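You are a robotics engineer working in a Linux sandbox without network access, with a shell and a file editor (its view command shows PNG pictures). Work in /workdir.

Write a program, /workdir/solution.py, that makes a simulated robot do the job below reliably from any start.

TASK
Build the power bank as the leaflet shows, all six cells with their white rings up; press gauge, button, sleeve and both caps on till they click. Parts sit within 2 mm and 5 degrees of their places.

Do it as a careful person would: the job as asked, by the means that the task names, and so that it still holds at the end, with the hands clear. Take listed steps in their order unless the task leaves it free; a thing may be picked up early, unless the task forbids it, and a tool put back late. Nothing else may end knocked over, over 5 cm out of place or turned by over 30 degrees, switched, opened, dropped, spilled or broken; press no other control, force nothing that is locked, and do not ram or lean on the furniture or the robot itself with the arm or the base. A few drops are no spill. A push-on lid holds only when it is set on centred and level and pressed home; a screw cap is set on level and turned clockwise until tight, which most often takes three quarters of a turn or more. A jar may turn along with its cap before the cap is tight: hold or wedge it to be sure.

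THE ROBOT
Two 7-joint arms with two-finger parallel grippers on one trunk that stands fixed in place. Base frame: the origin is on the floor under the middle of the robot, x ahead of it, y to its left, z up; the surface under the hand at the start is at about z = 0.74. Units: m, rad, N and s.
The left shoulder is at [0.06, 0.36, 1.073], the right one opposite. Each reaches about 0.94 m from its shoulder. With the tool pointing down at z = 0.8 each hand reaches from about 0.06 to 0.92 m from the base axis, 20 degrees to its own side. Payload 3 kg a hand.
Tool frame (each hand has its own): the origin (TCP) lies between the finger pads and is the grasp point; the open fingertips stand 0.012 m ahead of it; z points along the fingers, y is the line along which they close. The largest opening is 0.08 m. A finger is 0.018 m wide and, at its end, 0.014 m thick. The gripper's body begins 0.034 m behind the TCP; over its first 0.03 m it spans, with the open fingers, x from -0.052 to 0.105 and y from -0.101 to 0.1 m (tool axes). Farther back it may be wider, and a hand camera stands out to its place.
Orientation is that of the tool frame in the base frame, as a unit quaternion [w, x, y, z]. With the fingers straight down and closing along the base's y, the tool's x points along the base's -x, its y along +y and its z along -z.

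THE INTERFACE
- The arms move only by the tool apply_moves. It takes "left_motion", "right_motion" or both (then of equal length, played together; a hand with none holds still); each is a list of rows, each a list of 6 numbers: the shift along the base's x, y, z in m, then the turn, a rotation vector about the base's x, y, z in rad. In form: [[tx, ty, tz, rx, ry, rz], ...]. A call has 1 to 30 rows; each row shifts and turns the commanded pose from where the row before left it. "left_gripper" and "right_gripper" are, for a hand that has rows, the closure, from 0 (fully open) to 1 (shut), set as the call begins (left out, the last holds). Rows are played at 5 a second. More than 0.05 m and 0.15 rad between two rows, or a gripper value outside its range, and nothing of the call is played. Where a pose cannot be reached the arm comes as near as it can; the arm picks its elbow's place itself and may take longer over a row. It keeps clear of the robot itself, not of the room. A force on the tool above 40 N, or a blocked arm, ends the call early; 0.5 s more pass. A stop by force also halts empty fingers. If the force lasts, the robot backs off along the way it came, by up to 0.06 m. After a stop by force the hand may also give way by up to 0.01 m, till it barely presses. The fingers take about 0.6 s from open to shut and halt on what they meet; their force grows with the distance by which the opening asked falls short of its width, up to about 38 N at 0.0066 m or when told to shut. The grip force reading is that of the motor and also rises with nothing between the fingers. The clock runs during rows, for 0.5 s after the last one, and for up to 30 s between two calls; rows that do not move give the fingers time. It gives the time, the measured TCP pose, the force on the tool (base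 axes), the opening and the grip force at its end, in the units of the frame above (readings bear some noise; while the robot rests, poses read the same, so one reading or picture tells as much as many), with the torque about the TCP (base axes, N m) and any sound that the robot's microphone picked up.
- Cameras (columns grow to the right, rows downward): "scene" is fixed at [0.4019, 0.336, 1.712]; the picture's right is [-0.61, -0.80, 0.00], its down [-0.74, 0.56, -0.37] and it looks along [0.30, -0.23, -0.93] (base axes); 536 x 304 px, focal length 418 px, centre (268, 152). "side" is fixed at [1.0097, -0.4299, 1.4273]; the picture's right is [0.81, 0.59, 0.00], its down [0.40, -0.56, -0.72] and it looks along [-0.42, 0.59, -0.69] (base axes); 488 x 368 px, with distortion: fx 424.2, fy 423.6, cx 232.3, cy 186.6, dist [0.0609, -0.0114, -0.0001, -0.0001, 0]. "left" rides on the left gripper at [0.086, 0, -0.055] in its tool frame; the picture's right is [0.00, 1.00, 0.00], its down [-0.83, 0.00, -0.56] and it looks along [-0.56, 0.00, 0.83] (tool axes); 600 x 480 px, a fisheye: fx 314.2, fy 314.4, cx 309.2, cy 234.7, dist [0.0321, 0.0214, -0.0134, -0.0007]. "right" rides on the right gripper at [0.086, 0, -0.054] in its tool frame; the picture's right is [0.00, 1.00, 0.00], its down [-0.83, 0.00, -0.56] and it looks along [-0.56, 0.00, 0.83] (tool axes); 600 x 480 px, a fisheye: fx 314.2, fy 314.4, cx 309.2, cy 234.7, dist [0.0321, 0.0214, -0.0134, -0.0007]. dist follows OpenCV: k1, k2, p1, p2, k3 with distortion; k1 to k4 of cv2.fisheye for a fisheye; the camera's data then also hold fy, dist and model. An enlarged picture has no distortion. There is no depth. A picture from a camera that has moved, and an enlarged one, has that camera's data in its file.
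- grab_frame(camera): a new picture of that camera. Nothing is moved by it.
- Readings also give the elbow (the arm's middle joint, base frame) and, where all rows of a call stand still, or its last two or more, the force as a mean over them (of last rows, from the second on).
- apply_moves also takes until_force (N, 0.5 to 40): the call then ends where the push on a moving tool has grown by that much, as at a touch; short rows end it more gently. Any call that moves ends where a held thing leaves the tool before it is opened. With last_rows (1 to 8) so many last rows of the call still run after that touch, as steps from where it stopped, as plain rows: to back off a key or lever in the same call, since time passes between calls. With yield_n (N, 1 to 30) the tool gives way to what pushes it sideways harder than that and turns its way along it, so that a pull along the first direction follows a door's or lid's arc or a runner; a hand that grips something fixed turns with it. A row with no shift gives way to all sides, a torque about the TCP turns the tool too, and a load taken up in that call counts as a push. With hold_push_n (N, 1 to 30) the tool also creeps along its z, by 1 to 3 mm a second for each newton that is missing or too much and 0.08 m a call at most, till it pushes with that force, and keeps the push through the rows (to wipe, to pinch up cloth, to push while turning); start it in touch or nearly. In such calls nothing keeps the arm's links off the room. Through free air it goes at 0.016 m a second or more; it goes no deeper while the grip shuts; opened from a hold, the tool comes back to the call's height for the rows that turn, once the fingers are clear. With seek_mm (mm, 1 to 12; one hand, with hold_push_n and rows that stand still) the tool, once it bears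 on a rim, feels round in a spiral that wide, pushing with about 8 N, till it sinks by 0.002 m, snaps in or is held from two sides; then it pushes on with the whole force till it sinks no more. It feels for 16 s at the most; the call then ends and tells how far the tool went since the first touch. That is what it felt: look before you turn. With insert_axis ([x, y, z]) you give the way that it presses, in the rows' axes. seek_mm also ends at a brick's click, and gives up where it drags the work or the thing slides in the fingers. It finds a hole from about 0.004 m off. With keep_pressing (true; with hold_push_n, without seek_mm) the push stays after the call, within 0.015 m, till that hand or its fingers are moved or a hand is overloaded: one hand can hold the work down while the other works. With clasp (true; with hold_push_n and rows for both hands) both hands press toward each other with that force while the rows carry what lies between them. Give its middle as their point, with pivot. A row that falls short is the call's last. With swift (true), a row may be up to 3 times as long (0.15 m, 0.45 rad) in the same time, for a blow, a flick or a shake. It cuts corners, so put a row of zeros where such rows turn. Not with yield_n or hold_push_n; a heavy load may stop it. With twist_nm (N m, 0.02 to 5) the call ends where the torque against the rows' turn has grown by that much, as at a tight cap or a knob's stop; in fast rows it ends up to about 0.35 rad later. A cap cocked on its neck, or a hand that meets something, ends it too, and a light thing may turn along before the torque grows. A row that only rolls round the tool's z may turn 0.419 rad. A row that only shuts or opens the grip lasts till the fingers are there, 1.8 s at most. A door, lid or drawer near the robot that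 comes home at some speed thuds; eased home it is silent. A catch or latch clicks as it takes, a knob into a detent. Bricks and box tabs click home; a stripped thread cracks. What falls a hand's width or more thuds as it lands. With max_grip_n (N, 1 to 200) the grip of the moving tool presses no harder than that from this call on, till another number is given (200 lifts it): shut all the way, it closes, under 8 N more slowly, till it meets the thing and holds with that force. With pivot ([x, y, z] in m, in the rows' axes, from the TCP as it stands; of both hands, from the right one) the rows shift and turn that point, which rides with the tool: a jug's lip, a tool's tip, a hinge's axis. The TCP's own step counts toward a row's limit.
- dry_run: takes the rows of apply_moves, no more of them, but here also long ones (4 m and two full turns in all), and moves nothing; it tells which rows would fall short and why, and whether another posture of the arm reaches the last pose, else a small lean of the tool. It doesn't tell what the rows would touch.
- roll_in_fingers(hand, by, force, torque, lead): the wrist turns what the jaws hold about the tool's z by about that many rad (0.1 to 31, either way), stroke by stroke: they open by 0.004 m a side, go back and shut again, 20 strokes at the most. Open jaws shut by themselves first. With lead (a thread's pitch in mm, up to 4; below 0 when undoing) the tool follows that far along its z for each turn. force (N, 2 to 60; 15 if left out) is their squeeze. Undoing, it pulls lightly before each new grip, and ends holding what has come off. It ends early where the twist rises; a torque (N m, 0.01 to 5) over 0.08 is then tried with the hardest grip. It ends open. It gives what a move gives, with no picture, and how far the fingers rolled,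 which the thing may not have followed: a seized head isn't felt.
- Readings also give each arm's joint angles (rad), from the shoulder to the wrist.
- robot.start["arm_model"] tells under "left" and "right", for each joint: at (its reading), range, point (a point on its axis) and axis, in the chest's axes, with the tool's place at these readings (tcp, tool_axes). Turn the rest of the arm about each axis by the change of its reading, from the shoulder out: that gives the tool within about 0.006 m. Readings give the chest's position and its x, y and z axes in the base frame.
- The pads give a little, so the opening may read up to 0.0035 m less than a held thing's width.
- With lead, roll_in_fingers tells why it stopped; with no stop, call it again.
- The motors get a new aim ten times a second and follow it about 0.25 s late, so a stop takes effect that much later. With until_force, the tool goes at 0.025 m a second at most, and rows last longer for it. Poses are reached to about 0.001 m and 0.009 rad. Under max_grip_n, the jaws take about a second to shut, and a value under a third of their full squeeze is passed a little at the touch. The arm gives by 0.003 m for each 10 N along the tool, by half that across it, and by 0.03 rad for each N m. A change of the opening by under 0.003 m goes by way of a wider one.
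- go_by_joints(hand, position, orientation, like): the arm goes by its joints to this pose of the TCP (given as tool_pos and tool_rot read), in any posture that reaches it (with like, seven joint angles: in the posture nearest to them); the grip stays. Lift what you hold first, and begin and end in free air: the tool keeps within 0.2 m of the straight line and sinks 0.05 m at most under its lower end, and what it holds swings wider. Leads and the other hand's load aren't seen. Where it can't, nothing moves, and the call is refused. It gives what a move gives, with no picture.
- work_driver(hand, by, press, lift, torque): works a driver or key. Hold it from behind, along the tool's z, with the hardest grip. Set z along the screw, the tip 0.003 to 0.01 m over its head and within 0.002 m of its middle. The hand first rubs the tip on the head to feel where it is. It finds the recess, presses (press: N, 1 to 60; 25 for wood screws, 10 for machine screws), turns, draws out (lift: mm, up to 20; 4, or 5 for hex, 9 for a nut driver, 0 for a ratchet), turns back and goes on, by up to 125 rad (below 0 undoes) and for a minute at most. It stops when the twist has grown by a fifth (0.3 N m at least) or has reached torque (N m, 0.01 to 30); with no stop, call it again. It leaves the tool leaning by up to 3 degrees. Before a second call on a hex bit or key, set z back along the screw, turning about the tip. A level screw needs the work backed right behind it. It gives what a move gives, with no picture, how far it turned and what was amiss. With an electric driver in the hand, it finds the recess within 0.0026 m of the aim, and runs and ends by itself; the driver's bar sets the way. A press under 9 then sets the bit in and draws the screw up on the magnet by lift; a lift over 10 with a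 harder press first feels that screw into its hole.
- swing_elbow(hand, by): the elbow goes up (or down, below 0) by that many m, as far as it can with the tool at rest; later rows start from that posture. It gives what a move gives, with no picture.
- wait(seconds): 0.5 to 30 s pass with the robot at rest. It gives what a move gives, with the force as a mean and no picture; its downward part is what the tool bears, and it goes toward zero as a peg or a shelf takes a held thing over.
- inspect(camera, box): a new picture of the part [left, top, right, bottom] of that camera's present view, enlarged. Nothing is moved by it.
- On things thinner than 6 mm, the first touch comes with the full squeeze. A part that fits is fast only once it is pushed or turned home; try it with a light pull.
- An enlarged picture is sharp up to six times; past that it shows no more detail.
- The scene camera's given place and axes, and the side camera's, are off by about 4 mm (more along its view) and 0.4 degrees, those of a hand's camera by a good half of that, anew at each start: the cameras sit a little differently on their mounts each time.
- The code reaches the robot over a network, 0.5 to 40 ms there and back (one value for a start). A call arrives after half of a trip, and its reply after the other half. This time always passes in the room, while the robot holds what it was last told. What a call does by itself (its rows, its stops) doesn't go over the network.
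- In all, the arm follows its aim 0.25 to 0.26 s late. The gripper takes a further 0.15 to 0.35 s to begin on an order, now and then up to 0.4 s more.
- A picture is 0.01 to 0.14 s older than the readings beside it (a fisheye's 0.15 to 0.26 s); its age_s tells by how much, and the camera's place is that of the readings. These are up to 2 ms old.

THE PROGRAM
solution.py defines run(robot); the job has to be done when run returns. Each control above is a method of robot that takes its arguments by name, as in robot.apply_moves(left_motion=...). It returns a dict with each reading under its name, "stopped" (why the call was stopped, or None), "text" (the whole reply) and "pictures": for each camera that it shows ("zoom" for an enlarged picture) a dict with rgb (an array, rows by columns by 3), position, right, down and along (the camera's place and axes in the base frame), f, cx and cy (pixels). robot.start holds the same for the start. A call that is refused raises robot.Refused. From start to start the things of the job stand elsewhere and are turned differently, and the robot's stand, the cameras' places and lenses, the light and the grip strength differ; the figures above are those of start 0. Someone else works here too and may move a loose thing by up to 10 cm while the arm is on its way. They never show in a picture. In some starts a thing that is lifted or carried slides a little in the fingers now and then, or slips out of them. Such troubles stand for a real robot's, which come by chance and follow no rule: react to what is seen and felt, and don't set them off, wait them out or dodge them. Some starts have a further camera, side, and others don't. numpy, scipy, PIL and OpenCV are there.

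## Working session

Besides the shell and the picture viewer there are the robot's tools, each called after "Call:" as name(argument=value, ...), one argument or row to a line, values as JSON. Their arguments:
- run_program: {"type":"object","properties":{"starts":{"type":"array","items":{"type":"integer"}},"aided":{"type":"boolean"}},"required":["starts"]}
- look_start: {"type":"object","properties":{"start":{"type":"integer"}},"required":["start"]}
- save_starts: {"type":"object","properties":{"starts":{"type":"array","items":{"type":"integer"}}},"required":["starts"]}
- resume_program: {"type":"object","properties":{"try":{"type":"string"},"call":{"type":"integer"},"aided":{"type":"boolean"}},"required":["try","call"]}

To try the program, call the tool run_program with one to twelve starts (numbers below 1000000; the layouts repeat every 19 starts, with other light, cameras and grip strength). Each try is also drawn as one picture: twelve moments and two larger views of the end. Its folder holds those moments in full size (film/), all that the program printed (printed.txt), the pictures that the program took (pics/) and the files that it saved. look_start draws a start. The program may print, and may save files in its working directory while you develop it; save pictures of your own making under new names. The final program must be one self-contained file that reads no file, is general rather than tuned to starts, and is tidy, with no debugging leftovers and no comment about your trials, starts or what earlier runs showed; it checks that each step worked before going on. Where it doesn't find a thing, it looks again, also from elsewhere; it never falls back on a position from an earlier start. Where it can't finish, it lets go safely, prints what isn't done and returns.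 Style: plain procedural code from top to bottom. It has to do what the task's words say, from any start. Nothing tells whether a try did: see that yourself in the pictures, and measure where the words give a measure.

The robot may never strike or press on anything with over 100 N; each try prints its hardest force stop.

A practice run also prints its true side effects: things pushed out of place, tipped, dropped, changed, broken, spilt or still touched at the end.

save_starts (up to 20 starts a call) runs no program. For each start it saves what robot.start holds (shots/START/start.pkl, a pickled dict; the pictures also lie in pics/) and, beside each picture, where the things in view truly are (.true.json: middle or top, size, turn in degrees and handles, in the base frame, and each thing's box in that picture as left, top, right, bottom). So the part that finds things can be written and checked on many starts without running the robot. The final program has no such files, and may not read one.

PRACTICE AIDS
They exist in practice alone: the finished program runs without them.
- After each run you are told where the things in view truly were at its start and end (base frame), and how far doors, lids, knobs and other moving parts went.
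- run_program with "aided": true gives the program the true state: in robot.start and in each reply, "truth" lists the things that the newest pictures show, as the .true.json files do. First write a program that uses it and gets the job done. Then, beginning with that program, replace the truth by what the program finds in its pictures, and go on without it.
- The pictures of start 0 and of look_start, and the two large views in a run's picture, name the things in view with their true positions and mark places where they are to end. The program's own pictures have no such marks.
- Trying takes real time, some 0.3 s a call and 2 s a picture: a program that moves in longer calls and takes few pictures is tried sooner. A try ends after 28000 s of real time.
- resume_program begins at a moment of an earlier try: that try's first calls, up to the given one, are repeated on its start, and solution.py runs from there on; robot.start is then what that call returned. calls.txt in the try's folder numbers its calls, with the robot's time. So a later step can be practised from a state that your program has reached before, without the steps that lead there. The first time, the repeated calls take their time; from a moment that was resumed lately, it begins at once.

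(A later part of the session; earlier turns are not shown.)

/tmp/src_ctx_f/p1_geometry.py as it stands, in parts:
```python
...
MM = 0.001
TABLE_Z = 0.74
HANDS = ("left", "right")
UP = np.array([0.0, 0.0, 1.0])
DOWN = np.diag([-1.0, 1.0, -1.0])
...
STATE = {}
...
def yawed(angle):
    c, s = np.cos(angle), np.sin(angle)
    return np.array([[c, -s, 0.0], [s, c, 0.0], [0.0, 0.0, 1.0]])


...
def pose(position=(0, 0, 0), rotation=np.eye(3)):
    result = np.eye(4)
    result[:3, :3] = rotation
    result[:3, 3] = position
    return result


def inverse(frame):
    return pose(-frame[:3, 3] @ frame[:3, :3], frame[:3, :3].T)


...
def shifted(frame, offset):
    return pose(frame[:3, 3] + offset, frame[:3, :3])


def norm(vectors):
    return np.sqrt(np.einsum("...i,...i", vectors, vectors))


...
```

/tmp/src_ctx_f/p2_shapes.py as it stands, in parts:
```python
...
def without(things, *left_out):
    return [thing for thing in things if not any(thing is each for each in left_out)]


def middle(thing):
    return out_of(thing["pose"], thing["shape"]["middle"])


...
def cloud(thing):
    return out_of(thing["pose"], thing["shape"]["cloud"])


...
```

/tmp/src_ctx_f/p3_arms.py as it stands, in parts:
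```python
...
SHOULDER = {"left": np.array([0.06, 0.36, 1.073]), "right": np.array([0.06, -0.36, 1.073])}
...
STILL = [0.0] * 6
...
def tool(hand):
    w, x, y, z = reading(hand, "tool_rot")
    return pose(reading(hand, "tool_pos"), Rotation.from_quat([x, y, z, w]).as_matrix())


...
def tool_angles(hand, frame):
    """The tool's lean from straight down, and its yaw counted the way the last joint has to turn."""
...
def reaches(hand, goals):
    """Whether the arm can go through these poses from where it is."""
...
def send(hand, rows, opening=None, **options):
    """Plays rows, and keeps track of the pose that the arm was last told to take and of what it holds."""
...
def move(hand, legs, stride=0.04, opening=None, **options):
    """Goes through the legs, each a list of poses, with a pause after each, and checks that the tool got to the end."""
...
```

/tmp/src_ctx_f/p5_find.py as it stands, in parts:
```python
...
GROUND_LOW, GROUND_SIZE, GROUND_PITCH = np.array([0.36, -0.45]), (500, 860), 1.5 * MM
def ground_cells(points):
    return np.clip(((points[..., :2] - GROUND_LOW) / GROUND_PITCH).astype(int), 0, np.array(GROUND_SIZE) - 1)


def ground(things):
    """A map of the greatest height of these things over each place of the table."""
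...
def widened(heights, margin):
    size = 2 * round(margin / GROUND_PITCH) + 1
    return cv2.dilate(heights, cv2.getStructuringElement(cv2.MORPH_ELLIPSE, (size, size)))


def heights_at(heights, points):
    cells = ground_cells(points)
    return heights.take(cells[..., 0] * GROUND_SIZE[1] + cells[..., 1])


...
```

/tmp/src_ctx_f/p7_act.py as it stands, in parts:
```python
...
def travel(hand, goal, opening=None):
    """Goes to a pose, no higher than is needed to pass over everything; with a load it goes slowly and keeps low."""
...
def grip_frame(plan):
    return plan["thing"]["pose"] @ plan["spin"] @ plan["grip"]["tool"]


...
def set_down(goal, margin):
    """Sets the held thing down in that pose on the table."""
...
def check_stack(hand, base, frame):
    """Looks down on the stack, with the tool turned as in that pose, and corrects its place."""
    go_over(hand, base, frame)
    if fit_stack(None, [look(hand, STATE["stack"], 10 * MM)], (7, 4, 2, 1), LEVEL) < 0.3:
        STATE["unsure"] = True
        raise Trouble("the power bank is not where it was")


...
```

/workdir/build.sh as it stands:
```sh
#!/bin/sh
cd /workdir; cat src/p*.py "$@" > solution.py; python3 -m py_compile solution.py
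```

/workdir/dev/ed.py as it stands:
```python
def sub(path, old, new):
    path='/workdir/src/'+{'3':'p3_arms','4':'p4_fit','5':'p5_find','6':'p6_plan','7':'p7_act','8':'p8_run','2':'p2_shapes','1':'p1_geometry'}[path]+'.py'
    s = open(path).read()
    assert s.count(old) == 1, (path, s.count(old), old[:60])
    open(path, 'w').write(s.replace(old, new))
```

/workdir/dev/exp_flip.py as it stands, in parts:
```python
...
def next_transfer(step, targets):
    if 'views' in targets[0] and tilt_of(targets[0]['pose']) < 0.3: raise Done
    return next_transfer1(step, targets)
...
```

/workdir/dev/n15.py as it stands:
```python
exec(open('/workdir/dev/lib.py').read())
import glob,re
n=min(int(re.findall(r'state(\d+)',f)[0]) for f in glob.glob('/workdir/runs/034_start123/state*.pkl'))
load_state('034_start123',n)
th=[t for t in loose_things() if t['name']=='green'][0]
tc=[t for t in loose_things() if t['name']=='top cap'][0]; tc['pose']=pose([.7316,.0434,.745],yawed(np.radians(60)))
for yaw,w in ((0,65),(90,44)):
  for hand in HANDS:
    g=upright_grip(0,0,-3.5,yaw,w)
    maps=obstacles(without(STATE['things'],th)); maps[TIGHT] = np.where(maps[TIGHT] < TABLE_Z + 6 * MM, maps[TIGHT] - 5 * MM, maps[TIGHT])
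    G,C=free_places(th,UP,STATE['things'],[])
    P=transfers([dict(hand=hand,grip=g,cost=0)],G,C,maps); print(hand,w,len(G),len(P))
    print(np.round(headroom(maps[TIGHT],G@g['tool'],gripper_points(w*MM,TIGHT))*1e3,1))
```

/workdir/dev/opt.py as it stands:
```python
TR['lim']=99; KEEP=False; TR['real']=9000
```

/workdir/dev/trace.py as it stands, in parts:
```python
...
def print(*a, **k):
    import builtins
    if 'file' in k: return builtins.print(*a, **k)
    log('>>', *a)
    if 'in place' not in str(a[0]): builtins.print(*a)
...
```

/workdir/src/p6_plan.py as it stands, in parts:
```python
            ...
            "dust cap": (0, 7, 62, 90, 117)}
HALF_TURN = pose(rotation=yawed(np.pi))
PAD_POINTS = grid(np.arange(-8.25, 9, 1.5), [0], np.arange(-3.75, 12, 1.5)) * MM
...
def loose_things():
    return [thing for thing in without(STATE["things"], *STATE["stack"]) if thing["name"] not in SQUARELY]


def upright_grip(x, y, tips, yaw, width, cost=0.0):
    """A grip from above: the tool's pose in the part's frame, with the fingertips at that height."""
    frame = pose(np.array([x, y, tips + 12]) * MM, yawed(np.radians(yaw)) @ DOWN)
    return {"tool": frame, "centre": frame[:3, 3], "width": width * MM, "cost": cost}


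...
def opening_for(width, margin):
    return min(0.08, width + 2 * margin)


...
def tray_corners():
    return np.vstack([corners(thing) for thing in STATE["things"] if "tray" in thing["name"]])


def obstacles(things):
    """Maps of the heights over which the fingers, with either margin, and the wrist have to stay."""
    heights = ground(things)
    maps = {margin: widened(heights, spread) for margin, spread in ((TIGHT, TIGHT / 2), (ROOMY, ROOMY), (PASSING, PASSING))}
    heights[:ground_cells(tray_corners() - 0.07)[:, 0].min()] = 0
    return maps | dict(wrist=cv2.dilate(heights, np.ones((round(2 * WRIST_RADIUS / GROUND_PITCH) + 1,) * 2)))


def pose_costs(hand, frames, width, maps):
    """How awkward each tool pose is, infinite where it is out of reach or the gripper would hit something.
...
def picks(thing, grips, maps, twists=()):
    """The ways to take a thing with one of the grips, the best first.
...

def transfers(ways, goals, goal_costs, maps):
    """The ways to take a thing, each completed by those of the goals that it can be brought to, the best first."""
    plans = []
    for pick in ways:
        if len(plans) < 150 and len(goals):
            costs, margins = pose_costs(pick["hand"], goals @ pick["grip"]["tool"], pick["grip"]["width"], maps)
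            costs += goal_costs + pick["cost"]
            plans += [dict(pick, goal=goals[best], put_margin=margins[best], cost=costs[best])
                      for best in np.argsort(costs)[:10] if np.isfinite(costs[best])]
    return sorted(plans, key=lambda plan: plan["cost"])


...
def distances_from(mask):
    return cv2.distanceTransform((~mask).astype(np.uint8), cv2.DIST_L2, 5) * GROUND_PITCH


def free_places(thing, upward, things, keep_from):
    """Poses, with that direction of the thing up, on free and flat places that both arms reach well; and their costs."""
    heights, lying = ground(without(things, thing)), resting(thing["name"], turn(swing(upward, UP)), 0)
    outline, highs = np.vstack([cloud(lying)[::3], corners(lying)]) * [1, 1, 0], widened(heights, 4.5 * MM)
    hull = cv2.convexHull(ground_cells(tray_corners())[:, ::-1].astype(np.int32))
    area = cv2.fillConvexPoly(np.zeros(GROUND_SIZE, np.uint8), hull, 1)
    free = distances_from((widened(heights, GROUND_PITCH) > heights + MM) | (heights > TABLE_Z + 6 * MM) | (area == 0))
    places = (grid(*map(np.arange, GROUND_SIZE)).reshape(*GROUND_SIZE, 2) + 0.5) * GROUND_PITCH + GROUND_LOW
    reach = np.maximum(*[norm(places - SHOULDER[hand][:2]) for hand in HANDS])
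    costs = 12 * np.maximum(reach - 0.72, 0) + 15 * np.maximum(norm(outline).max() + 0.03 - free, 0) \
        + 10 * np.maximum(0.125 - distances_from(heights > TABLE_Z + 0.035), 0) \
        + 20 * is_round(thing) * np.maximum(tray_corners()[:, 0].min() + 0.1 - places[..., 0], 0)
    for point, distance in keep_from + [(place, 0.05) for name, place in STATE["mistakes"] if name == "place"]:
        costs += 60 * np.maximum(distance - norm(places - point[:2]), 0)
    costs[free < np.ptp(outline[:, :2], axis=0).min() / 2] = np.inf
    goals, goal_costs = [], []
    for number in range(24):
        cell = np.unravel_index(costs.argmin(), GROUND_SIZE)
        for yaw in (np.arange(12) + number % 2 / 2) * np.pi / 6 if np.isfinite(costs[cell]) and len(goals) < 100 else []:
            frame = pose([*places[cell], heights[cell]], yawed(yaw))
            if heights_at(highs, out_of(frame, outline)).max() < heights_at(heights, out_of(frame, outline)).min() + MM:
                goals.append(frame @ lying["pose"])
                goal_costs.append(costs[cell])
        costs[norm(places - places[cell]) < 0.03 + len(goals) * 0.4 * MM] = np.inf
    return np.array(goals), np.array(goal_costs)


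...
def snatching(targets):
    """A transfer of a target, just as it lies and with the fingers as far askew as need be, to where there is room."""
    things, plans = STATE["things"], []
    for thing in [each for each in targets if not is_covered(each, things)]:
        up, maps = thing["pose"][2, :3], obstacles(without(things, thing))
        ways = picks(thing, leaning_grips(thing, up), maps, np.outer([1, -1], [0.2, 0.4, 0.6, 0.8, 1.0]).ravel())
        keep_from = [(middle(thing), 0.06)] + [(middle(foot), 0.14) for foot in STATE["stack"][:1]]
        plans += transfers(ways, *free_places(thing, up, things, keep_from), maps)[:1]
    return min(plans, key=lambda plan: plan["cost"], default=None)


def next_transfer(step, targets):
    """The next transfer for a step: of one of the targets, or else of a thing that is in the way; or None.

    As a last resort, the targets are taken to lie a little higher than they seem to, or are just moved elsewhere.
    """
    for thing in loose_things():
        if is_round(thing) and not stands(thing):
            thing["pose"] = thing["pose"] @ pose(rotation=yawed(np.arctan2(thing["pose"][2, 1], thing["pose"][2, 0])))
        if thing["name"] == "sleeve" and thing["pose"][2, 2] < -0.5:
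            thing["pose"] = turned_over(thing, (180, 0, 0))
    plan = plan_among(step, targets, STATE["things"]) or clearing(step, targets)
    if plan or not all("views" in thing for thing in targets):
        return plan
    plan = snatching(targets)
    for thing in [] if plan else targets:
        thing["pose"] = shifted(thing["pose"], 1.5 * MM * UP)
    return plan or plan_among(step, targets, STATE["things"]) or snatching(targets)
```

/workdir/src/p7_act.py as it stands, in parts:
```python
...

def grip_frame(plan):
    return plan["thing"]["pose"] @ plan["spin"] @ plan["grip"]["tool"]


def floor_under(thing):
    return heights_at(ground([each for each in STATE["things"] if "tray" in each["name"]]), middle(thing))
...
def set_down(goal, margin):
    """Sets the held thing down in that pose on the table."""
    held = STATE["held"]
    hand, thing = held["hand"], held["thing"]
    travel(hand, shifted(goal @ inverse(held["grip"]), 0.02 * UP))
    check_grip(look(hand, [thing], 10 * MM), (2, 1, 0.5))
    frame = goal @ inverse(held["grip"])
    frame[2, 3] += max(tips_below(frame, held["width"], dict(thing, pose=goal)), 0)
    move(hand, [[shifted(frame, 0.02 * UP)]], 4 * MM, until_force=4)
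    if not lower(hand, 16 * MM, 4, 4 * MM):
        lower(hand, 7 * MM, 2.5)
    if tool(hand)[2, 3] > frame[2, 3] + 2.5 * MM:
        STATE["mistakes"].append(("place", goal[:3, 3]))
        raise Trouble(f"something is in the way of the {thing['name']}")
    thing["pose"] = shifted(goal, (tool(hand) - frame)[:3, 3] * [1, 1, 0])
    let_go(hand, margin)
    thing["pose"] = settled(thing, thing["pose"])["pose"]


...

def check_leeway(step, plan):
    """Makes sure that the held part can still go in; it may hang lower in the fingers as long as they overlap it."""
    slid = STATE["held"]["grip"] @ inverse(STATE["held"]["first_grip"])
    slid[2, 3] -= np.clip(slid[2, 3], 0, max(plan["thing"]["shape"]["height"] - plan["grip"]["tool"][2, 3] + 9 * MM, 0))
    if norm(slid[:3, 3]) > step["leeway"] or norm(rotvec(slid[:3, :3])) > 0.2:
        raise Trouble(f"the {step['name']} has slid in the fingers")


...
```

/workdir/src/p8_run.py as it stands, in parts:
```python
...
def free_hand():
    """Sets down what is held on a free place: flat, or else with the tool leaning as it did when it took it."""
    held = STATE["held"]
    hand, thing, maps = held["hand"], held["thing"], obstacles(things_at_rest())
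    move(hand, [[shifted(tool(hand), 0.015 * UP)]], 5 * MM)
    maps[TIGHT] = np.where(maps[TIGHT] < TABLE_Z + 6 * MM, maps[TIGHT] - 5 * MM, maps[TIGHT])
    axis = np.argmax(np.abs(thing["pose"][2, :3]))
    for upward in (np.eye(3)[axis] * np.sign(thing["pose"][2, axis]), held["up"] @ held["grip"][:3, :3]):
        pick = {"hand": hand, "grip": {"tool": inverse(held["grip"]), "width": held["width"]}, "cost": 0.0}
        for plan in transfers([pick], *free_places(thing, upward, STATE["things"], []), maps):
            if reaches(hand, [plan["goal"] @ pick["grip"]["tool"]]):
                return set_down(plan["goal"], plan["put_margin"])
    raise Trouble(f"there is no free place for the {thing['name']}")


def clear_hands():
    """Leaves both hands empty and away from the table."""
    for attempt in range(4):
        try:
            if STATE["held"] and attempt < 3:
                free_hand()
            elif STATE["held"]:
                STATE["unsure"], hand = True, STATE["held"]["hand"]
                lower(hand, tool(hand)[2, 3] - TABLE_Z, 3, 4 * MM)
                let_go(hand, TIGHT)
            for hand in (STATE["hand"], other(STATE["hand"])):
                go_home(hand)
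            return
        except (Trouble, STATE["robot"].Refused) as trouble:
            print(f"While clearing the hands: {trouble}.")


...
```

```bash
cd /workdir && cat dev/mc.py; sed -n 1,140p src/p5*.py
```

```text
exec(open('/workdir/dev/lib.py').read())
rng=np.random.default_rng(int(os.environ.get('SEED',0))); steps=leaflet_steps()
RESTS={'cell':[(90,0)],'red':[(0,0),(180,0)],'yellow':[(0,0),(180,0)],'blue':[(0,0),(180,0)],'gauge':[(0,0),(90,0),(90,0),(180,0)],'button':[(0,0),(90,0),(90,0),(180,0)],
 'sleeve':[(90,0),(0,90)],'top cap':[(0,0),(180,0)],'dust cap':[(62,0),(115,0)]}
idx={}
for f in sorted(glob.glob('/workdir/runs/03[2-9]*/log.txt')):
    seen=set()
    for l in open(f):
        m=re.match(r' *(\d+).*==== STEP (\d+)',l)
        if m and m.group(2) not in seen: seen.add(m.group(2)); idx.setdefault(steps[int(m.group(2))]['name'],[]).append((f.split('/')[-2],int(m.group(1))))
for name in sys.argv[2:]:
    res=[]; t0=time.time()
    while len(res)<int(sys.argv[1]):
        run,n=idx[name][rng.integers(len(idx[name]))]; st=steps[load_state(run,n)]
        T=[t for t in loose_things() if t['name']==name]
        if not T: continue
        others=without(STATE['things'],*T); H=ground(others); rest=RESTS[name][rng.integers(len(RESTS[name]))]
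        th=resting(name,yawed(rng.uniform(0,6.3))@turn(np.radians([*rest,0])),0)
        way=yawed(rng.uniform(0,6.3))[0]; c=middle(STATE['stack'][0])*[1,1,0]; S=ground(STATE['stack'])
        r=next(r for r in np.arange(0.02,0.2,0.001) if heights_at(S,cloud(th)+c+r*way).max()<TABLE_Z+MM); gap=rng.exponential(0.03)
        th['pose'][:3,3]+=c+(r+gap)*way
        h=heights_at(H,cloud(th))
        if np.ptp(h)>MM or middle(th)[0]<0.55: continue
        th['pose'][2,3]+=h.max(); th['views']=[]; STATE['things']=others+[th]; STATE['failures']=[]
        p=next_transfer(st,[th])
        res.append(p is not None)
        if not p and os.environ.get('V'): print('  ',run,n,rest,'gap %.0f'%(gap*1e3),'way',np.round(way[:2],1),'stack',np.round(c[:2]*1e3),'at',np.round(middle(th)[:2]*1e3))
    print(name,sum(res),'of',len(res),'%.1fs each'%((time.time()-t0)/len(res)),flush=True)
# ---------------------------------------------------------------- the heights of what stands on the table

GROUND_LOW, GROUND_SIZE, GROUND_PITCH = np.array([0.36, -0.45]), (500, 860), 1.5 * MM


def ground_cells(points):
    return np.clip(((points[..., :2] - GROUND_LOW) / GROUND_PITCH).astype(int), 0, np.array(GROUND_SIZE) - 1)


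def ground(things):
    """A map of the greatest height of these things over each place of the table."""
    heights = np.full(GROUND_SIZE, TABLE_Z, np.float32)
    for thing in things:
        points, reach = cloud(thing), 7 if "tray" in thing["name"] else 18
        cells = ground_cells(points)
        low, high = cells.min(0), cells.max(0) + 1
        patch = np.zeros(high - low + 4 * reach, np.float32)
        np.maximum.at(patch, tuple((cells - low + 2 * reach).T), points[:, 2].astype(np.float32))
        patch = cv2.morphologyEx(patch, cv2.MORPH_CLOSE, np.ones((2 * reach + 1, 2 * reach + 1)))
        window = heights[low[0]:high[0], low[1]:high[1]]
        np.maximum(window, patch[2 * reach:-2 * reach, 2 * reach:-2 * reach], out=window)
    return heights


def widened(heights, margin):
    size = 2 * round(margin / GROUND_PITCH) + 1
    return cv2.dilate(heights, cv2.getStructuringElement(cv2.MORPH_ELLIPSE, (size, size)))


def heights_at(heights, points):
    cells = ground_cells(points)
    return heights.take(cells[..., 0] * GROUND_SIZE[1] + cells[..., 1])


# ---------------------------------------------------------------- finding the things on the table

FIELD_LOW, FIELD_SIZE, FIELD_PITCH = np.array([0.48, -0.32]), (264, 512), 2 * MM
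LEVELS = TABLE_Z + MM * np.arange(1, 114, 4)
EDGE_WAYS = np.arange(6) * np.pi / 6
FLOORS = [0, 5, 13]
SURE = 0.6
ALIKE = [{"cell tray", "board tray"}, {"grey", "foot", "top cap"}]
TWINS = {"top cap": [(0, 0, 180)], "blue": [(0, 0, 180)], "gauge": [(90, 0, 0), (180, 0, 0), (270, 0, 0)]}

# For each kind of thing: how many there are, how often it looks the same in a turn about its z,
# the heights (mm) over the table at which it is sought, and the turns (degrees about x, about y) in which it may rest.
KINDS = {
    "cell tray": (1, 1, [0], [(0, 0)]),
    "board tray": (1, 1, [0], [(0, 0)]),
    "leaflet": (1, 1, [0], [(59, 0)]),
    "sleeve": (1, 2, [0, 5], [(0, 0), (90, 0), (0, 90)]),
    "cell": (6, 0, [0, 5], [(0, 0), (22, 0), (45, 0), (68, 0), (90, 0), (180, 0)]),
    "red": (1, 2, FLOORS, [(0, 0)]),
    "blue": (1, 1, FLOORS, [(0, 0)]),
    "yellow": (1, 2, FLOORS, [(0, 0)]),
    "green": (1, 2, FLOORS, [(0, 0)]),
    "button": (1, 0, [0, 5], [(0, 0), (90, 0), (180, 0)]),
    "grey": (1, 2, [0, 5], [(0, 0)]),
    "foot": (1, 2, [0, 5], [(0, 0)]),
    "top cap": (1, 1, [0, 5], [(0, 0)]),
    "gauge": (1, 2, [0, 5], [(0, 0), (90, 0), (180, 0), (0, 90)]),
    "dust cap": (1, 2, [0, 5], [(0, 0), (90, 0), (62, 0), (115, 0), (0, 65), (0, 115)]),
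}
# The flat parts, and the further turns in which they may rest once they have been in a hand.
FLAT = ("green", "grey", "red", "yellow", "blue", "top cap")
TUMBLES = [(180, 0), *[rest for angle in (35, 70, 110, 145) for rest in ((angle, 0), (0, angle))]]
SQUARELY = {"cell tray": 0, "board tray": 0, "leaflet": -np.pi / 2}


def white_balance(views):
    """The colour cast of a camera, from the bright and least green of what it sees on the table."""
    spots = grid(np.arange(0.58, 0.86, 0.005), np.arange(-0.25, 0.6, 0.005), [TABLE_Z])
    logs = np.log(np.vstack([sample(view, pixels_of(view, spots))[framed(view, pixels_of(view, spots))] for view in views]))
    logs = logs[logs.mean(1) > np.median(logs.mean(1)) - 0.3]
    pale = logs @ [1, -2, 1]
    logs = logs[pale > np.quantile(pale, 0.8)]
    return np.median(logs - logs.mean(1, keepdims=True), 0)


def flatten(view):
    """The view's colours and edges as seen from above, on the plane of the table, and the corner of that map."""
    camera = camera_of(view)
    rays = np.c_[(grid([0, 1], [0, 1]) * view["rgb"].shape[1::-1] - view["centre"]) / view["f"], np.ones(4)] @ camera[:3, :3].T
    ends = camera[:2, 3] + rays[:, :2] * (camera[2, 3] - TABLE_Z) / np.maximum(-rays[:, 2:], 0.2)
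    low = np.maximum(ends.min(0), FIELD_LOW - 0.05)
    size = (np.minimum(ends.max(0), FIELD_LOW + np.array(FIELD_SIZE) * FIELD_PITCH + 0.1) - low) // FIELD_PITCH
    xs, ys = [start + (np.arange(3 * count) - 1) * FIELD_PITCH / 3 for start, count in zip(low, size)]
    pixels = pixels_of(view, grid(xs, ys, [TABLE_Z])).reshape(len(xs), len(ys), 2)
    colours = sample(view, pixels)
    mixed = np.log(colours) @ EDGE_MIX
    dx, dy = cv2.Sobel(mixed, -1, 0, 1) / 4, cv2.Sobel(mixed, -1, 1, 0) / 4
    cosine, sine = np.sum(dy * dy - dx * dx, -1), -2 * np.sum(dx * dy, -1)
    power = np.hypot(cosine, sine) + 1e-9
    gain = 255 * np.clip(np.sqrt(np.sqrt(power)) / 0.5 - 0.4, 0, 1) / power
    edges = [gain * np.maximum(cosine * float(np.cos(2 * way)) + sine * float(np.sin(2 * way)), 0) for way in EDGE_WAYS]
    shown = framed(view, pixels)
    maps = [*LOOKS.take(colour_codes(view, colours), 1), *[cv2.dilate(edge.astype(np.uint8), np.ones((3, 3))) for edge in edges]]
    return np.dstack([cv2.resize(each * shown, None, fx=1 / 3, fy=1 / 3, interpolation=cv2.INTER_AREA) for each in maps]), low


def paint(mask, things, place):
    """Clears the mask where the things show; of a tray, only its edges. Place gives the cells of points."""
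    for thing in things:
        if "tray" in thing["name"]:
            for cell in place(out_of(thing["pose"], thing["shape"]["outline"]))[:, ::-1].round().astype(int).tolist():
                cv2.circle(mask, cell, 2, 0, -1)
        else:
            hull = cv2.convexHull(place(cloud(thing))[:, ::-1].round().astype(np.int32))
            cv2.polylines(cv2.fillConvexPoly(mask, hull, 0), [hull], True, 0, 3)
    return mask


def build_field(views, explained=(), levels=LEVELS[:23]):
    """For each level over the table, each colour and each way of an edge: a map of how much all views show it.

    What the explained things account for is left out.
    """
    flats = []
    for view in views:
        if "flat" not in view:
            view["flat"] = flatten(view)
        (flat, low), eye = view["flat"], camera_of(view)[:3, 3]
        mask = paint(np.ones(flat.shape[:2], np.uint8), explained, lambda points: (
            eye[:2] - low + (points - eye)[:, :2] * (eye[2] - TABLE_Z) / np.maximum(eye[2] - points[:, 2:], 0.02)) / FIELD_PITCH)
        flats.append((flat * mask[..., None], low, eye))
    field = np.zeros((len(LEVELS) + 1, len(COLOURS) + len(EDGE_WAYS), *FIELD_SIZE), np.uint8)
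    for maps, level in zip(field, levels):
        total = np.zeros((*FIELD_SIZE, len(maps)), np.uint16)
        for flat, low, eye in flats:
            scale = (eye[2] - level) / (eye[2] - TABLE_Z)
            corner = (eye[:2] + (low - eye[:2]) * scale - FIELD_LOW) / FIELD_PITCH
            first = np.clip(corner, 0, FIELD_SIZE).astype(int)
            last = np.clip(corner + np.array(flat.shape[:2]) * scale, first, FIELD_SIZE).astype(int)
            if (last > first).all():
                warp = np.c_[scale * np.eye(2), (corner - first)[::-1]]
                total[first[0]:last[0], first[1]:last[1]] += cv2.warpAffine(flat, warp, tuple((last - first)[::-1].tolist()))
        maps[:] = np.moveaxis(total * (15 / np.maximum(total[..., :1], 500).astype(np.float32)) + 0.5, 2, 0)
    return field
```

```bash
cd /workdir && sed -n 140,430p src/p5*.py
```

```text
def some(points, count):
    return points[RANDOM.permutation(len(points))[:count]]


def pattern(thing):
    """What a resting thing shows from above.

    These are its edge points across and along, each with its way, then its faces with their colours, and a ring round it.
    """
    shape, frame, eye = thing["shape"], thing["pose"], np.array([0.001, 0.001, 50.0])
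    marks = edge_marks_from(thing, eye)
    marks = marks[first_met(thing, eye, out_of(frame, marks[:, 0] + 2.5 * shape["pitch"] * marks[:, 2])) == 0]
    ways = marks[:, 1] @ frame[:3, :3].T
    edges = np.c_[out_of(frame, marks[:, 0]), np.arctan2(ways[:, 1], ways[:, 0])][norm(ways[:, :2]) > 0.45]
    across = np.abs(np.sin(edges[:, 3])) < 0.7
    faces = np.c_[out_of(frame, shape["skin"]), shape["colours"]][shape["normals"] @ frame[2, :3] > -0.3]
    covers = first_met(thing, eye, faces[:, :3] + MM * UP)
    shown = (covers == 0) | (covers == faces[:, 3]) | (norm(shape["half"]) < shape["height"] / 4)
    faces = faces[shown & (faces[:, 3] != COLOURS.index("metal"))]
    ring = faces[:, :3] + (4 * MM + shape["radius"] / 10) * unit(RANDOM.normal(size=(len(faces), 3)) * [1, 1, 0])
    ring = ring[first_met(thing, eye, ring, 1.1) == 0]
    return [some(points[points[:, 2] < TABLE_Z + 0.084], 33) for points in (edges[across], edges[~across], faces, ring)]


def field_sum(field, points, channels, weight):
    """For each place of the field, the weighted mean of the channels at these points round it, in 12000ths."""
    count = FIELD_SIZE[0] * FIELD_SIZE[1]
    x, y = np.round(points[:, :2] / FIELD_PITCH).astype(int).T
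    starts = ((np.abs(points[:, 2:3] - LEVELS).argmin(1) * field.shape[1] + channels) * FIELD_SIZE[0] + x) * FIELD_SIZE[1] + y
    scores = np.zeros(count, np.int16)
    for group in np.array_split(starts, len(starts) // 17 + 1):
        total = np.zeros(count, np.uint8)
        for start in group:
            total += field.ravel()[start:start + count]
        scores += total * np.int16(round(800 * weight / max(len(points), 1)))
    return scores.reshape(FIELD_SIZE)


def pattern_scores(field, name, across, along, faces, ring):
    """The score of a pattern at each place of the field."""
    sides = []
    for edges in (across, along):
        ways = np.round(edges[:, 3] / EDGE_WAYS[1]).astype(int)
        sides.append(field_sum(field, edges, len(COLOURS) + ways % 6, 1.0)
                     + field_sum(field, edges[::3], len(COLOURS) + (ways[::3] + 3) % 6, -0.5))
    scores = np.minimum(*sides) // 4 * 3 + np.maximum(*sides) // 4
    own, table = int(np.median(faces[:, 3])), COLOURS.index("table")
    if name in SQUARELY:
        return scores + field_sum(field, faces, table, -0.5) + field_sum(field, ring, table, 0.5)
    if own > table:
        return scores + field_sum(field, faces, faces[:, 3].astype(int), 1.0) + field_sum(field, ring, own, -0.5)
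    scores += field_sum(field, faces, faces[:, 3].astype(int), 0.4)
    return scores if COLOURS[own] == "white" else scores + field_sum(field, ring, own, -0.15)


def resting(name, rotation, floor):
    """A thing with this rotation on a floor of that height, its middle over the origin."""
    thing = new_thing(name, pose(rotation=rotation))
    thing["pose"][:3, 3] = np.r_[-middle(thing)[:2], floor - cloud(thing)[:, 2].min()]
    return thing


def guesses(field, name, rest, floors):
    """Poses in which the field shows a thing of this kind that rests that way, the likeliest first."""
    count, symmetry = KINDS[name][:2]
    thing = resting(name, turn(np.radians([*rest, 0])), TABLE_Z)
    patterns, found = pattern(thing), []
    span = 2 * np.pi / (max(symmetry, 1) if rest[0] % 180 == rest[1] == 0 else 1)
    steps = 1 if symmetry == 0 and rest[0] % 180 == 0 else int(span * norm(cloud(thing)[:, :2]).max() / (3.5 * MM)) + 1
    yaws = SQUARELY[name] + np.radians(np.arange(-12, 13)) if name in SQUARELY else np.arange(steps) * span / steps
    for sector in np.array_split(yaws, 1 if name in SQUARELY else min(len(yaws), round(span / 1.6))):
        frames = [pose([0, 0, floor * MM], yawed(yaw)) for yaw in sector for floor in floors]
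        scores = []
        for frame in frames:
            across, along, faces, ring = [np.c_[out_of(frame, points[:, :3]), points[:, 3:]] for points in patterns]
            twist = [0, 0, 0, np.arctan2(frame[1, 0], frame[0, 0])]
            scores.append(pattern_scores(field, name, across + twist, along + twist, faces, ring))
        best = np.max(scores, 0)
        for _ in range(count + 5):
            cell = np.unravel_index(best.argmax(), FIELD_SIZE)
            frame = frames[np.argmax([each[cell] for each in scores])] @ thing["pose"]
            found.append((best[cell] / 12000, shifted(frame, [*(FIELD_LOW + np.array(cell) * FIELD_PITCH), 0])))
            cv2.circle(best, (int(cell[1]), int(cell[0])), int(thing["shape"]["half"].min() / FIELD_PITCH) + 2, 0, -1)
    found.sort(key=lambda each: -each[0])
    return found


def clashes(thing, things):
    """Whether one of the things, of much the same colour, already takes this one's place."""
    for each in things:
        if each["name"] == thing["name"] or any({each["name"], thing["name"]} <= group for group in ALIKE):
            for inner, outer in ((thing, each), (each, thing)):
                box = outer["shape"]["corners"][-1] - outer["shape"]["middle"]
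                if (np.abs(into(outer["pose"], middle(inner)) - outer["shape"]["middle"]) < box + 7 * MM).all():
                    return True
    return False


def views_of(thing, views):
    return [view for view in views if framed(view, pixels_of(view, cloud(thing)[::9])).mean() > 0.05]


def turned_over(thing, angles):
    """The thing's pose after a turn (degrees) about its own middle."""
    centre = pose(np.array(PINCHES[thing["name"]][-1][:3]) * MM)
    return thing["pose"] @ centre @ pose(rotation=turn(np.radians(angles))) @ inverse(centre)


def choose_pose(thing, frames, views, radii, things):
    """Of the thing's pose and these others, takes the one whose edges the views confirm best."""
    twins = [dict(thing, pose=frame) for frame in [thing["pose"], *frames]]
    scores = np.array([refine([twin], views, radii, without(things, thing), tries=20) for twin in twins])
    evidence = (scores - 0.6 * scores.max()) * [twin["marks"] * (1 + 0.03 * twin["pose"][2, 2]) for twin in twins]
    thing["pose"] = twins[np.argmax(evidence)]["pose"]


def find_ring(cell, views, things):
    """Turns a cell's pose so that its top is the end where a ring stands out round the middle."""
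    angles = np.arange(16) * np.pi / 8
    circles = np.vstack([np.c_[np.cos(angles), np.sin(angles), 0 * angles] * radius * MM for radius in (5.4, 1.8)])
    contrasts = cell.setdefault("contrasts", [[], []])
    for end, way in enumerate((-1, 1)):
        points, outward = out_of(cell["pose"], circles + end * cell["shape"]["height"] * UP), way * cell["pose"][:3, 2]
        for view in views:
            if unit(camera_of(view)[:3, 3] - points[0]) @ outward > 0.35 \
                    and in_sight(view, points + MM * outward, without(things, cell)).all():
                light = np.log(sample(view, pixels_of(view, points))[:, 1])
                contrasts[end].append(np.median(light[:16]) - np.median(light[16:]))
    bottom, top = [np.ptp([0, *each]) if each else 0.2 for each in contrasts]
    if bottom > top and (bottom > 0.2 or len(contrasts[1]) > 1):
        cell["pose"] = turned_over(cell, (180, 0, 0))
        contrasts.reverse()


def may_have_tumbled(name):
    return name in FLAT and name in STATE["handled"]


def tell_sides(thing, views, radii, things):
    """Settles which way round a thing lies that looks much the same both ways."""
    if thing["name"] == "cell":
        find_ring(thing, views, things)
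    elif thing["name"] in TWINS:
        choose_pose(thing, [turned_over(thing, angles) for angles in TWINS[thing["name"]]], views, radii, things)


def laid_flat(thing, things):
    """The thing as it would lie on the table, a tray or another thing, or None if it is far from that."""
    frame, centre = thing["pose"], middle(thing)
    axis = np.argmax(np.abs(frame[2, :3]))
    normal = frame[:3, axis] * np.sign(frame[2, axis])
    if KINDS[thing["name"]][1] == 0 and axis != 2:
        normal = unit(UP - frame[:3, 2] * frame[2, 2])
    rotation = turn(swing(normal, UP))
    flat = dict(thing, pose=pose(centre - rotation @ centre, rotation) @ frame)
    bottom = cloud(flat)[:, 2].min()
    under = [each for each in without(things, thing) if "tray" in each["name"] or corners(each)[:, 2].max() < bottom + 3 * MM]
    drop = bottom - np.quantile(heights_at(ground(under), cloud(flat) * 0.75 + centre / 4), 0.8)
    if normal[2] < 0.9 or drop > 8 * MM:
        return None
    return dict(flat, pose=shifted(flat["pose"], -drop * UP))


def locate(thing, views, radii, things, slack=LOOSE):
    """Fits a thing to the views: as lying flat, unless they speak clearly against that."""
    score = refine([thing], views, radii, things, slack)
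    flat = laid_flat(thing, things)
    sunken = flat and (corners(thing) - corners(flat))[:, 2].max() < 0.8 * MM
    flat_score = refine([flat], views, radii, without(things, thing), LEVEL) if flat else 0.0
    thing["flat"] = flat_score > (0.5 if sunken else 0.88) * score
    if thing["flat"]:
        thing["pose"], score = flat["pose"], flat_score
    return score


def best_apart(tried, things, count):
    """The best of the tried things that clash neither with each other nor with the things."""
    chosen = []
    for thing in sorted(tried, key=lambda each: -each["score"]):
        if len(chosen) < count and not clashes(thing, things + chosen):
            chosen.append(thing)
    return chosen


def find_kind(field, views, name, count, things, floors):
    tried, sure = [], []
    slack = LEVEL if name in SQUARELY else LOOSE
    for rest in KINDS[name][3] + TUMBLES * may_have_tumbled(name):
        found = [(likeness, new_thing(name, frame)) for likeness, frame in guesses(field, name, rest, floors)]
        for likeness, thing in [each for each in found if not clashes(each[1], things + sure)][:count + 3]:
            if clashes(thing, sure):
                continue
            seen = views_of(thing, views)
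            edges = refine([thing], seen, (7, 5, 3.5, 3), things + sure, slack, every=2 - (name in SQUARELY))
            doubts = sum(kind == name and norm(place - middle(thing)) < 0.01 for kind, place in STATE["mistakes"])
            thing["score"] = edges * likeness * 0.6 ** doubts
            tried.append(thing)
            sure = best_apart([each for each in tried if each["score"] > SURE], things, count)
            if len(sure) == count:
                return sure
    return best_apart(tried, things, count)


def find_on_stack(views, name, things):
    """The part of this kind that the views show best on top of the stack, in a list."""
    foot = STATE["stack"][0]
    heights = heights_at(ground(STATE["stack"]), 0.8 * cloud(foot) + 0.2 * middle(foot))
    floors = np.unique(np.round((np.quantile(heights, [0.15, 0.6, 1]) - TABLE_Z) / (2 * MM))) * 2
    field = build_field(views_of(foot, views), without(things, *STATE["stack"]), LEVELS)
    places = grid(*map(np.arange, FIELD_SIZE)).reshape(*FIELD_SIZE, 2) * FIELD_PITCH + FIELD_LOW
    field *= norm(places - middle(foot)[:2]) < 0.08
    return find_kind(field, views, name, 1, [each for each in things if each["name"] not in ALIKE[1]], floors)


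def find_things(views, field, known):
    """All the things that the views show, beside those that are known."""
    things = list(known)
    for name, (count, _, floors, _) in KINDS.items():
        count -= sum(thing["name"] == name for thing in known)
        if count <= 0:
            continue
        if name in ("top cap", "gauge", "dust cap"):
            field = build_field(views, things, LEVELS[:20 if may_have_tumbled(name) else 9])
        found = find_kind(field, views, name, count, things, floors)
        if name in STATE["strays"] and sum(thing["score"] > SURE for thing in found) < count:
            found = best_apart(found + find_on_stack(views, name, things), [], count)
        for thing in found:
            if name not in SQUARELY:
                locate(thing, views_of(thing, views), (5, 3, 2.5), things)
                tell_sides(thing, views_of(thing, views), (4, 3), things)
            if name in SQUARELY or thing["score"] > (0.25 if name in ("button", "cell") else 0.1):
                things.append(thing)
    return things


def find_stack(views, field):
    """Finds what has been built, near its last place or else wherever its top part shows."""
    stack, tried = STATE["stack"], []
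    top = [thing for thing in stack if thing["name"] not in ("cell", "gauge", "button", "dust cap")][-1]
    height = (top["pose"][2, 3] - stack[0]["pose"][2, 3]) / MM
    for frame in [top["pose"]] + [each[1] for each in guesses(field, top["name"], (0, 0), [height, height + 5])[:4]]:
        for twist in (0, np.pi):
            change = frame @ pose(rotation=yawed(twist)) @ inverse(top["pose"])
            group = [dict(thing, pose=change @ thing["pose"]) for thing in stack]
            tried.append((refine(group, views_of(group[0], views), (7, 5, 3.5, 3), slack=LEVEL, every=2), group))
        if tried[0][0] > 0.4:
            break
    scores = [score + 0.05 * (number == 0) for number, (score, _) in enumerate(tried)]
    for thing, found in zip(stack, tried[np.argmax(scores)][1]):
        thing["pose"] = found["pose"]


def photograph_table(hand, columns):
    """Pictures of the table in front of this arm from three sides, from other places at each survey."""
    use(hand)
    views, offset = [], 0.025 * np.sin(STATE["surveys"] * np.array([2.0, 1.3, 0.0]))
    for (x, y), yaw, order in (((0.76, 0.1), -1.4, 1), ((0.6, 0.0), 0.0, -1), ((0.75, -0.1), 1.25, 1)):
        for column in columns[::order]:
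            rotation = yawed(yaw) @ DOWN
            frame = pose([x, column + y, 1.055] + offset - rotation @ STATE["mount"][hand][:3, 3], rotation)
            while strain(hand, frame) >= 1 and frame[0, 3] > 0.5:
                frame = shifted(frame, [-0.01, 0, 0])
            with suppress(Trouble):
                move(hand, [[frame]])
            views += [shoot(hand, grid(row + np.array([-0.125, 0, 0.125]), column + np.array([-0.13, 0, 0.13]), [TABLE_Z]))
                      for row in (0.635, 0.865)]
    with suppress(Trouble):
        move(hand, [[HOME[hand]]])
    if hand not in STATE["white"]:
        STATE["white"][hand] = white_balance(views)
    return views


def survey():
    """Finds all things anew. Those that were last known over the stack, or near that, may have landed on it."""
    STATE["strays"] |= {thing["name"] for foot in STATE["stack"][:1] for thing in without(STATE["things"], *STATE["stack"])
                        if norm((middle(thing) - middle(foot))[:2]) < 0.15 and cloud(thing)[:, 2].min() > foot["pose"][2, 3] + 3 * MM
                        and thing["name"] not in SQUARELY}
    views = photograph_table("right", [-0.16]) + photograph_table("left", [0.08, 0.32, 0.56])
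    field = build_field(views)
    if STATE["stack"]:
        find_stack(views, field)
    STATE.update(things=find_things(views, field, STATE["stack"]), unsure=False, surveys=STATE["surveys"] + 1)
```

```bash
cd /workdir && python3 - <<'E'
exec(open('/workdir/dev/ed.py').read())
sub('6','''def free_places(thing, upward, things, keep_from):
    """Poses, with that direction of the thing up, on free and flat places that both arms reach well; and their costs."""''',
'''def work_area():
    """A map of the part of the table that the trays span."""
    hull = cv2.convexHull(ground_cells(tray_corners())[:, ::-1].astype(np.int32))
    return cv2.fillConvexPoly(np.zeros(GROUND_SIZE, np.uint8), hull, 1) > 0


def reach_costs(places):
    return 12 * np.maximum(np.maximum(*[norm(places - SHOULDER[hand][:2]) for hand in HANDS]) - 0.72, 0)


def free_places(thing, upward, things, keep_from, fineness=1):
    """Poses, with that direction of the thing up, on free and flat places that both arms reach well; and their costs."""''')
sub('6','''    hull = cv2.convexHull(ground_cells(tray_corners())[:, ::-1].astype(np.int32))
    area = cv2.fillConvexPoly(np.zeros(GROUND_SIZE, np.uint8), hull, 1)
    free = distances_from((widened(heights, GROUND_PITCH) > heights + MM) | (heights > TABLE_Z + 6 * MM) | (area == 0))
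''','''    free = distances_from((widened(heights, GROUND_PITCH) > heights + MM) | (heights > TABLE_Z + 6 * MM) | ~work_area())
''')
sub('6','''    reach = np.maximum(*[norm(places - SHOULDER[hand][:2]) for hand in HANDS])
    costs = 12 * np.maximum(reach - 0.72, 0) + 15''','''    costs = reach_costs(places) + 15''')
sub('6','''    for number in range(24):
        cell = np.unravel_index(costs.argmin(), GROUND_SIZE)
        for yaw in (np.arange(12) + number % 2 / 2) * np.pi / 6 if np.isfinite(costs[cell]) and len(goals) < 100 else []:
''','''    for number in range(24 * fineness ** 2):
        cell = np.unravel_index(costs.argmin(), GROUND_SIZE)
        if np.isinf(costs[cell]) or len(goals) >= 100 * fineness ** 2:
            break
        for yaw in (np.arange(12) + number % 2 / 2) * np.pi / 6:
''')
sub('6','''        costs[norm(places - places[cell]) < 0.03 + len(goals) * 0.4 * MM] = np.inf
''','''        spacing = (0.03 + len(goals) * 0.4 * MM / fineness ** 2) / fineness
        cv2.circle(costs, (int(cell[1]), int(cell[0])), int(spacing / GROUND_PITCH), np.inf, -1)
''')
sub('6','''        plans += transfers(ways, *free_places(thing, up, things, keep_from), maps)[:1]
    return min(plans, key=lambda plan: plan["cost"], default=None)

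''','''        plans += transfers(ways, *free_places(thing, up, things, keep_from, 2), maps)[:1]
    return min(plans, key=lambda plan: plan["cost"], default=None)


def making_room(targets):
    """A plan to slide the stack, held by its sleeve or its upper spacer, over flat ground away from the targets; or None."""
    handles = [each for each in STATE["stack"] if each["name"] in HANDLES]
    if not handles:
        return None
    foot, others = STATE["stack"][0], without(STATE["things"], *STATE["stack"])
    maps, centre = obstacles(others), middle(foot)
    shifts = np.array([np.outer(np.arange(21) * 5 * MM, yawed(angle)[0]) for angle in np.arange(36) * np.pi / 18])
    outline = centre + 1.04 * (cloud(foot) - centre)
    uneven = np.sum(np.abs(heights_at(ground(others), outline + shifts[:, :, None]) - foot["pose"][2, 3]) > 2 * MM, -1)
    costs = reach_costs((centre + shifts)[..., :2]) + ~heights_at(work_area(), centre + shifts)
    for thing in loose_things():
        weight = 40 if any(thing is each for each in targets) else 8
        costs += weight * np.maximum(0.11 + thing["shape"]["radius"] - norm((centre + shifts - middle(thing))[..., :2]), 0)
    gains = (costs[0, 0] - costs) * (np.maximum.accumulate(uneven, 1) <= uneven[0, 0] + 2)
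    for pick in picks(handles[-1], [upright_grip(0, 0, *grip) for grip in HANDLES[handles[-1]["name"]]], maps):
        for shift in [shifts.reshape(-1, 3)[best] for best in np.argsort(-gains.ravel())[:80] if gains.ravel()[best] > 0.4]:
            frames = np.array([shifted(grip_frame(pick), part * shift) for part in np.arange(1, 9) / 8])
            if np.isfinite(pose_costs(pick["hand"], frames, pick["grip"]["width"], maps)[0]).all():
                return dict(pick, shift=shift, goal=shifted(pick["thing"]["pose"], shift))
    return None

''')
sub('6','''    As a last resort, the targets are taken to lie a little higher than they seem to, or are just moved elsewhere.
''','''    As a last resort, the targets or the stack are just moved apart, or the targets are taken to lie higher than they seem to.
''')
sub('6','''    plan = snatching(targets)
    for thing in [] if''','''    plan = snatching(targets) or making_room(targets)
    for thing in [] if''')
sub('6','''HALF_TURN = pose(''','''# Where the stack can be held to slide it: the height of the fingertips on that part, their yaw, and its width.
HANDLES = {"red": [(1.8, 90, 44), (1.8, 0, 65, 1)], "sleeve": [(55, 90, 52.3)]}
HALF_TURN = pose(''')
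sub('7','''def grip_frame(plan):
    return plan["thing"]["pose"] @ plan["spin"] @ plan["grip"]["tool"]


''','')
sub('6','''def transfers(ways,''','''def grip_frame(plan):
    return plan["thing"]["pose"] @ plan["spin"] @ plan["grip"]["tool"]


def transfers(ways,''')
sub('7','''def check_leeway(step, plan):''','''def slide_stack(plan):
    """Grips the stack gently and slides it over the table by the plan's shift, or till it meets something."""
    hand, opening = plan["hand"], opening_for(plan["grip"]["width"], plan["margin"])
    check_stack(hand, plan["thing"], grip_frame(plan))
    travel(hand, shifted(grip_frame(plan), 0.05 * UP), opening)
    move(hand, [[grip_frame(plan)]], 8 * MM, until_force=5)
    send(hand, [STILL] * 8, opening=0, max_grip_n=20)
    start = tool(hand)
    send(hand, [[*plan["shift"] / 20, 0, 0, 0]] * 20 + [STILL] * 2, until_force=10)
    for thing in STATE["stack"]:
        thing["pose"] = shifted(thing["pose"], (tool(hand) - start)[:3, 3] * [1, 1, 0])
    send(hand, [STILL] * 5, opening=opening)
    move(hand, [[shifted(tool(hand), 0.05 * UP)]], 0.01)
    check_stack(hand, plan["thing"], tool(hand))
    for thing in loose_things():
        thing.pop("views", None)


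def check_leeway(step, plan):''')
sub('7','frame[2, 3] + 2.5 * MM:\n        STATE["mistakes"]','frame[2, 3] + 3.3 * MM:\n        STATE["mistakes"]')
sub('8','''            continue
        if "seat" in plan and checked_by != hand:''','''            continue
        if "shift" in plan:
            slide_stack(plan)
            continue
        if "seat" in plan and checked_by != hand:''')
sub('8','''    for upward in (np.eye(3)[axis] * np.sign(thing["pose"][2, axis]), held["up"] @ held["grip"][:3, :3]):
        pick = {"hand": hand, "grip": {"tool": inverse(held["grip"]), "width": held["width"]}, "cost": 0.0}
        for plan in transfers([pick], *free_places(thing, upward, STATE["things"], []), maps):
            if reaches(hand, [plan["goal"] @ pick["grip"]["tool"]]):
                return set_down(plan["goal"], plan["put_margin"])
''','''    pick = {"hand": hand, "grip": {"tool": inverse(held["grip"]), "width": held["width"]}, "cost": 0.0}
    for fineness in (1, 3):
        for upward in (np.eye(3)[axis] * np.sign(thing["pose"][2, axis]), held["up"] @ held["grip"][:3, :3]):
            for plan in transfers([pick], *free_places(thing, upward, STATE["things"], [], fineness), maps):
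                if reaches(hand, [plan["goal"] @ pick["grip"]["tool"]]):
                    return set_down(plan["goal"], plan["put_margin"])
''')
sub('8','''                STATE["unsure"], hand = True, STATE["held"]["hand"]
''','''                STATE["unsure"], hand = True, STATE["held"]["hand"]
                with suppress(Trouble):
                    travel(hand, pose(tool(hand)[:3, 3], yawed(tool_angles(hand, tool(hand))[1]) @ DOWN))
''')
E
grep -n "def let_go" -A4 src/p7*; sed -i 's/free_places(th,UP,STATE\[.things.\],\[\])/free_places(th,UP,STATE["things"],[],3)/; s/^    print(np.round(head.*//' dev/n15.py; ./build.sh dev/hooks.py dev/trace.py dev/opt.py; head -20 dev/lib.py; time python3 dev/n15.py
```

```text
204:def let_go(hand, margin):
205-    """Opens the fingers by that margin and draws them back."""
206-    held, STATE["held"] = STATE["held"], None
207-    send(hand, [STILL] * 5, opening=opening_for(held["width"], margin))
208-    frame = tool(hand)
import os; os.environ["OPENBLAS_NUM_THREADS"]="1"
import glob,pickle,json,sys,time
for _f in sorted(glob.glob('/workdir/src/p*.py')): exec(compile(open(_f).read(),_f,'exec'))
exec(open('/workdir/dev/hooks.py').read())
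sys.path.insert(0,'/workdir/dev'); from mont import mont
def load_survey(path):
    d=pickle.load(open(path,'rb'))
    STATE.update(shift={h:np.zeros(3) for h in HANDS},mount={h:d['mount'][h].copy() for h in HANDS},given_mount=d['mount'])
    return d
def load_view(f):
    m=json.load(open(f[:-4]+'.json')); T=pose(m['tp'],np.array(m['tR'])); C=camera_frame(m); h=m['hand']
    if 'mount' not in STATE: STATE.update(shift={h:np.zeros(3) for h in HANDS},mount={},given_mount={})
    if h not in STATE['mount']: STATE['mount'][h]=STATE['given_mount'][h]=inverse(T)@C
    return dict(rgb=np.ascontiguousarray(cv2.imread(f)[:,:,::-1]),f=m['f'],centre=np.array([m['cx'],m['cy']]),hand=h,gap=m['gap'],tool=C@inverse(STATE['given_mount'][h]))
def load_pkl(f):
    d=pickle.load(open(f,'rb')); STATE.update(mount=d["mount"],given_mount=d["given"],white={h:np.array([.1,.02,-.12]) for h in HANDS})
    return d['view'],[new_thing(n,P) for n,P in d['poses']]
def show(ims,cols,size):
    for i,im in enumerate(ims): cv2.imwrite('/tmp/i%d.png'%i,im)
    os.system('python3 /workdir/dev/mont.py %d %d '%(cols,size)+' '.join('/tmp/i%d.png'%i for i in range(len(ims))))
left 65 286 9
right 65 286 9
left 44 286 10
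right 44 286 10
real	0m1.848s
user	0m1.580s
sys	0m0.215s
```

```bash
cd /workdir && python3 - <<'E'
exec(open('/workdir/dev/ed.py').read())
sub('6','''    if not handles:
        return None
''','''    if not handles or middle(targets[0])[2] > TABLE_Z + 0.06:
        return None
''')
s=open('dev/mc.py').read()
s=s.replace('''        p=next_transfer(st,[th])
''','''        P0=th['pose'].copy(); p=next_transfer(st,[th]); drags=[]
        while p and 'shift' in p and len(drags)<4:
            drags.append(np.round(p['shift'][:2]*1e3))
            for t in STATE['stack']: t['pose']=shifted(t['pose'],p['shift'])
            p=next_transfer(st,[th])
        if drags and os.environ.get('V'): print('    drags',drags,bool(p))
''')
open('dev/mc.py','w').write(s)
E
(V=1 python3 dev/mc.py 30 button gauge > /tmp/a.txt &  V=1 python3 dev/mc.py 30 'dust cap' yellow > /tmp/b.txt; wait); cat /tmp/a.txt /tmp/b.txt
```

```text
    drags [array([-98.,  17.])] True
    drags [array([-21., -56.])] True
    drags [array([-35.,  61.])] True
    drags [array([-98.,  17.])] True
    drags [array([82., 47.])] True
    drags [array([-56., -21.])] True
    drags [array([-50., -42.])] True
    drags [array([-98., -17.])] True
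    drags [array([-43.,  74.])] True
    drags [array([-98.,  17.])] True
    drags [array([-13., -15.])] True
button 30 of 30 1.1s each
    drags [array([-48., -28.])] True
    drags [array([-100.,   -0.]), array([-100.,   -0.])] False
   032_start89 594 (90, 0) gap 3 way [ 1. -0.] stack [784. 150.] at [841. 150.]
    drags [array([85., -0.])] True
    drags [array([42., 74.])] True
    drags [array([-98.,  17.])] True
    drags [array([-55.,  -0.])] True
    drags [array([-75.,  27.])] True
    drags [array([-43., -25.])] True
gauge 29 of 30 0.7s each
    drags [array([-47., -17.])] True
    drags [array([-54., -10.])] True
    drags [array([-84., -15.])] True
    drags [array([-15.,  84.])] True
    drags [array([-98., -17.])] True
    drags [array([-98., -17.])] True
    drags [array([-89., -32.]), array([-100.,   -0.])] False
   034_start127 1122 (115, 0) gap 25 way [1.  0.3] stack [780. 153.] at [854. 177.]
    drags [array([-98., -17.])] True
    drags [array([-54., -10.])] True
    drags [array([-61., -22.])] True
    drags [array([-54., -10.])] True
    drags [array([-98., -17.])] True
    drags [array([-98., -17.])] True
dust cap 29 of 30 0.6s each
    drags [array([-44.,   8.])] True
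    drags [array([ 52., -19.])] True
    drags [array([-11.,  64.])] True
yellow 30 of 30 0.4s each
```

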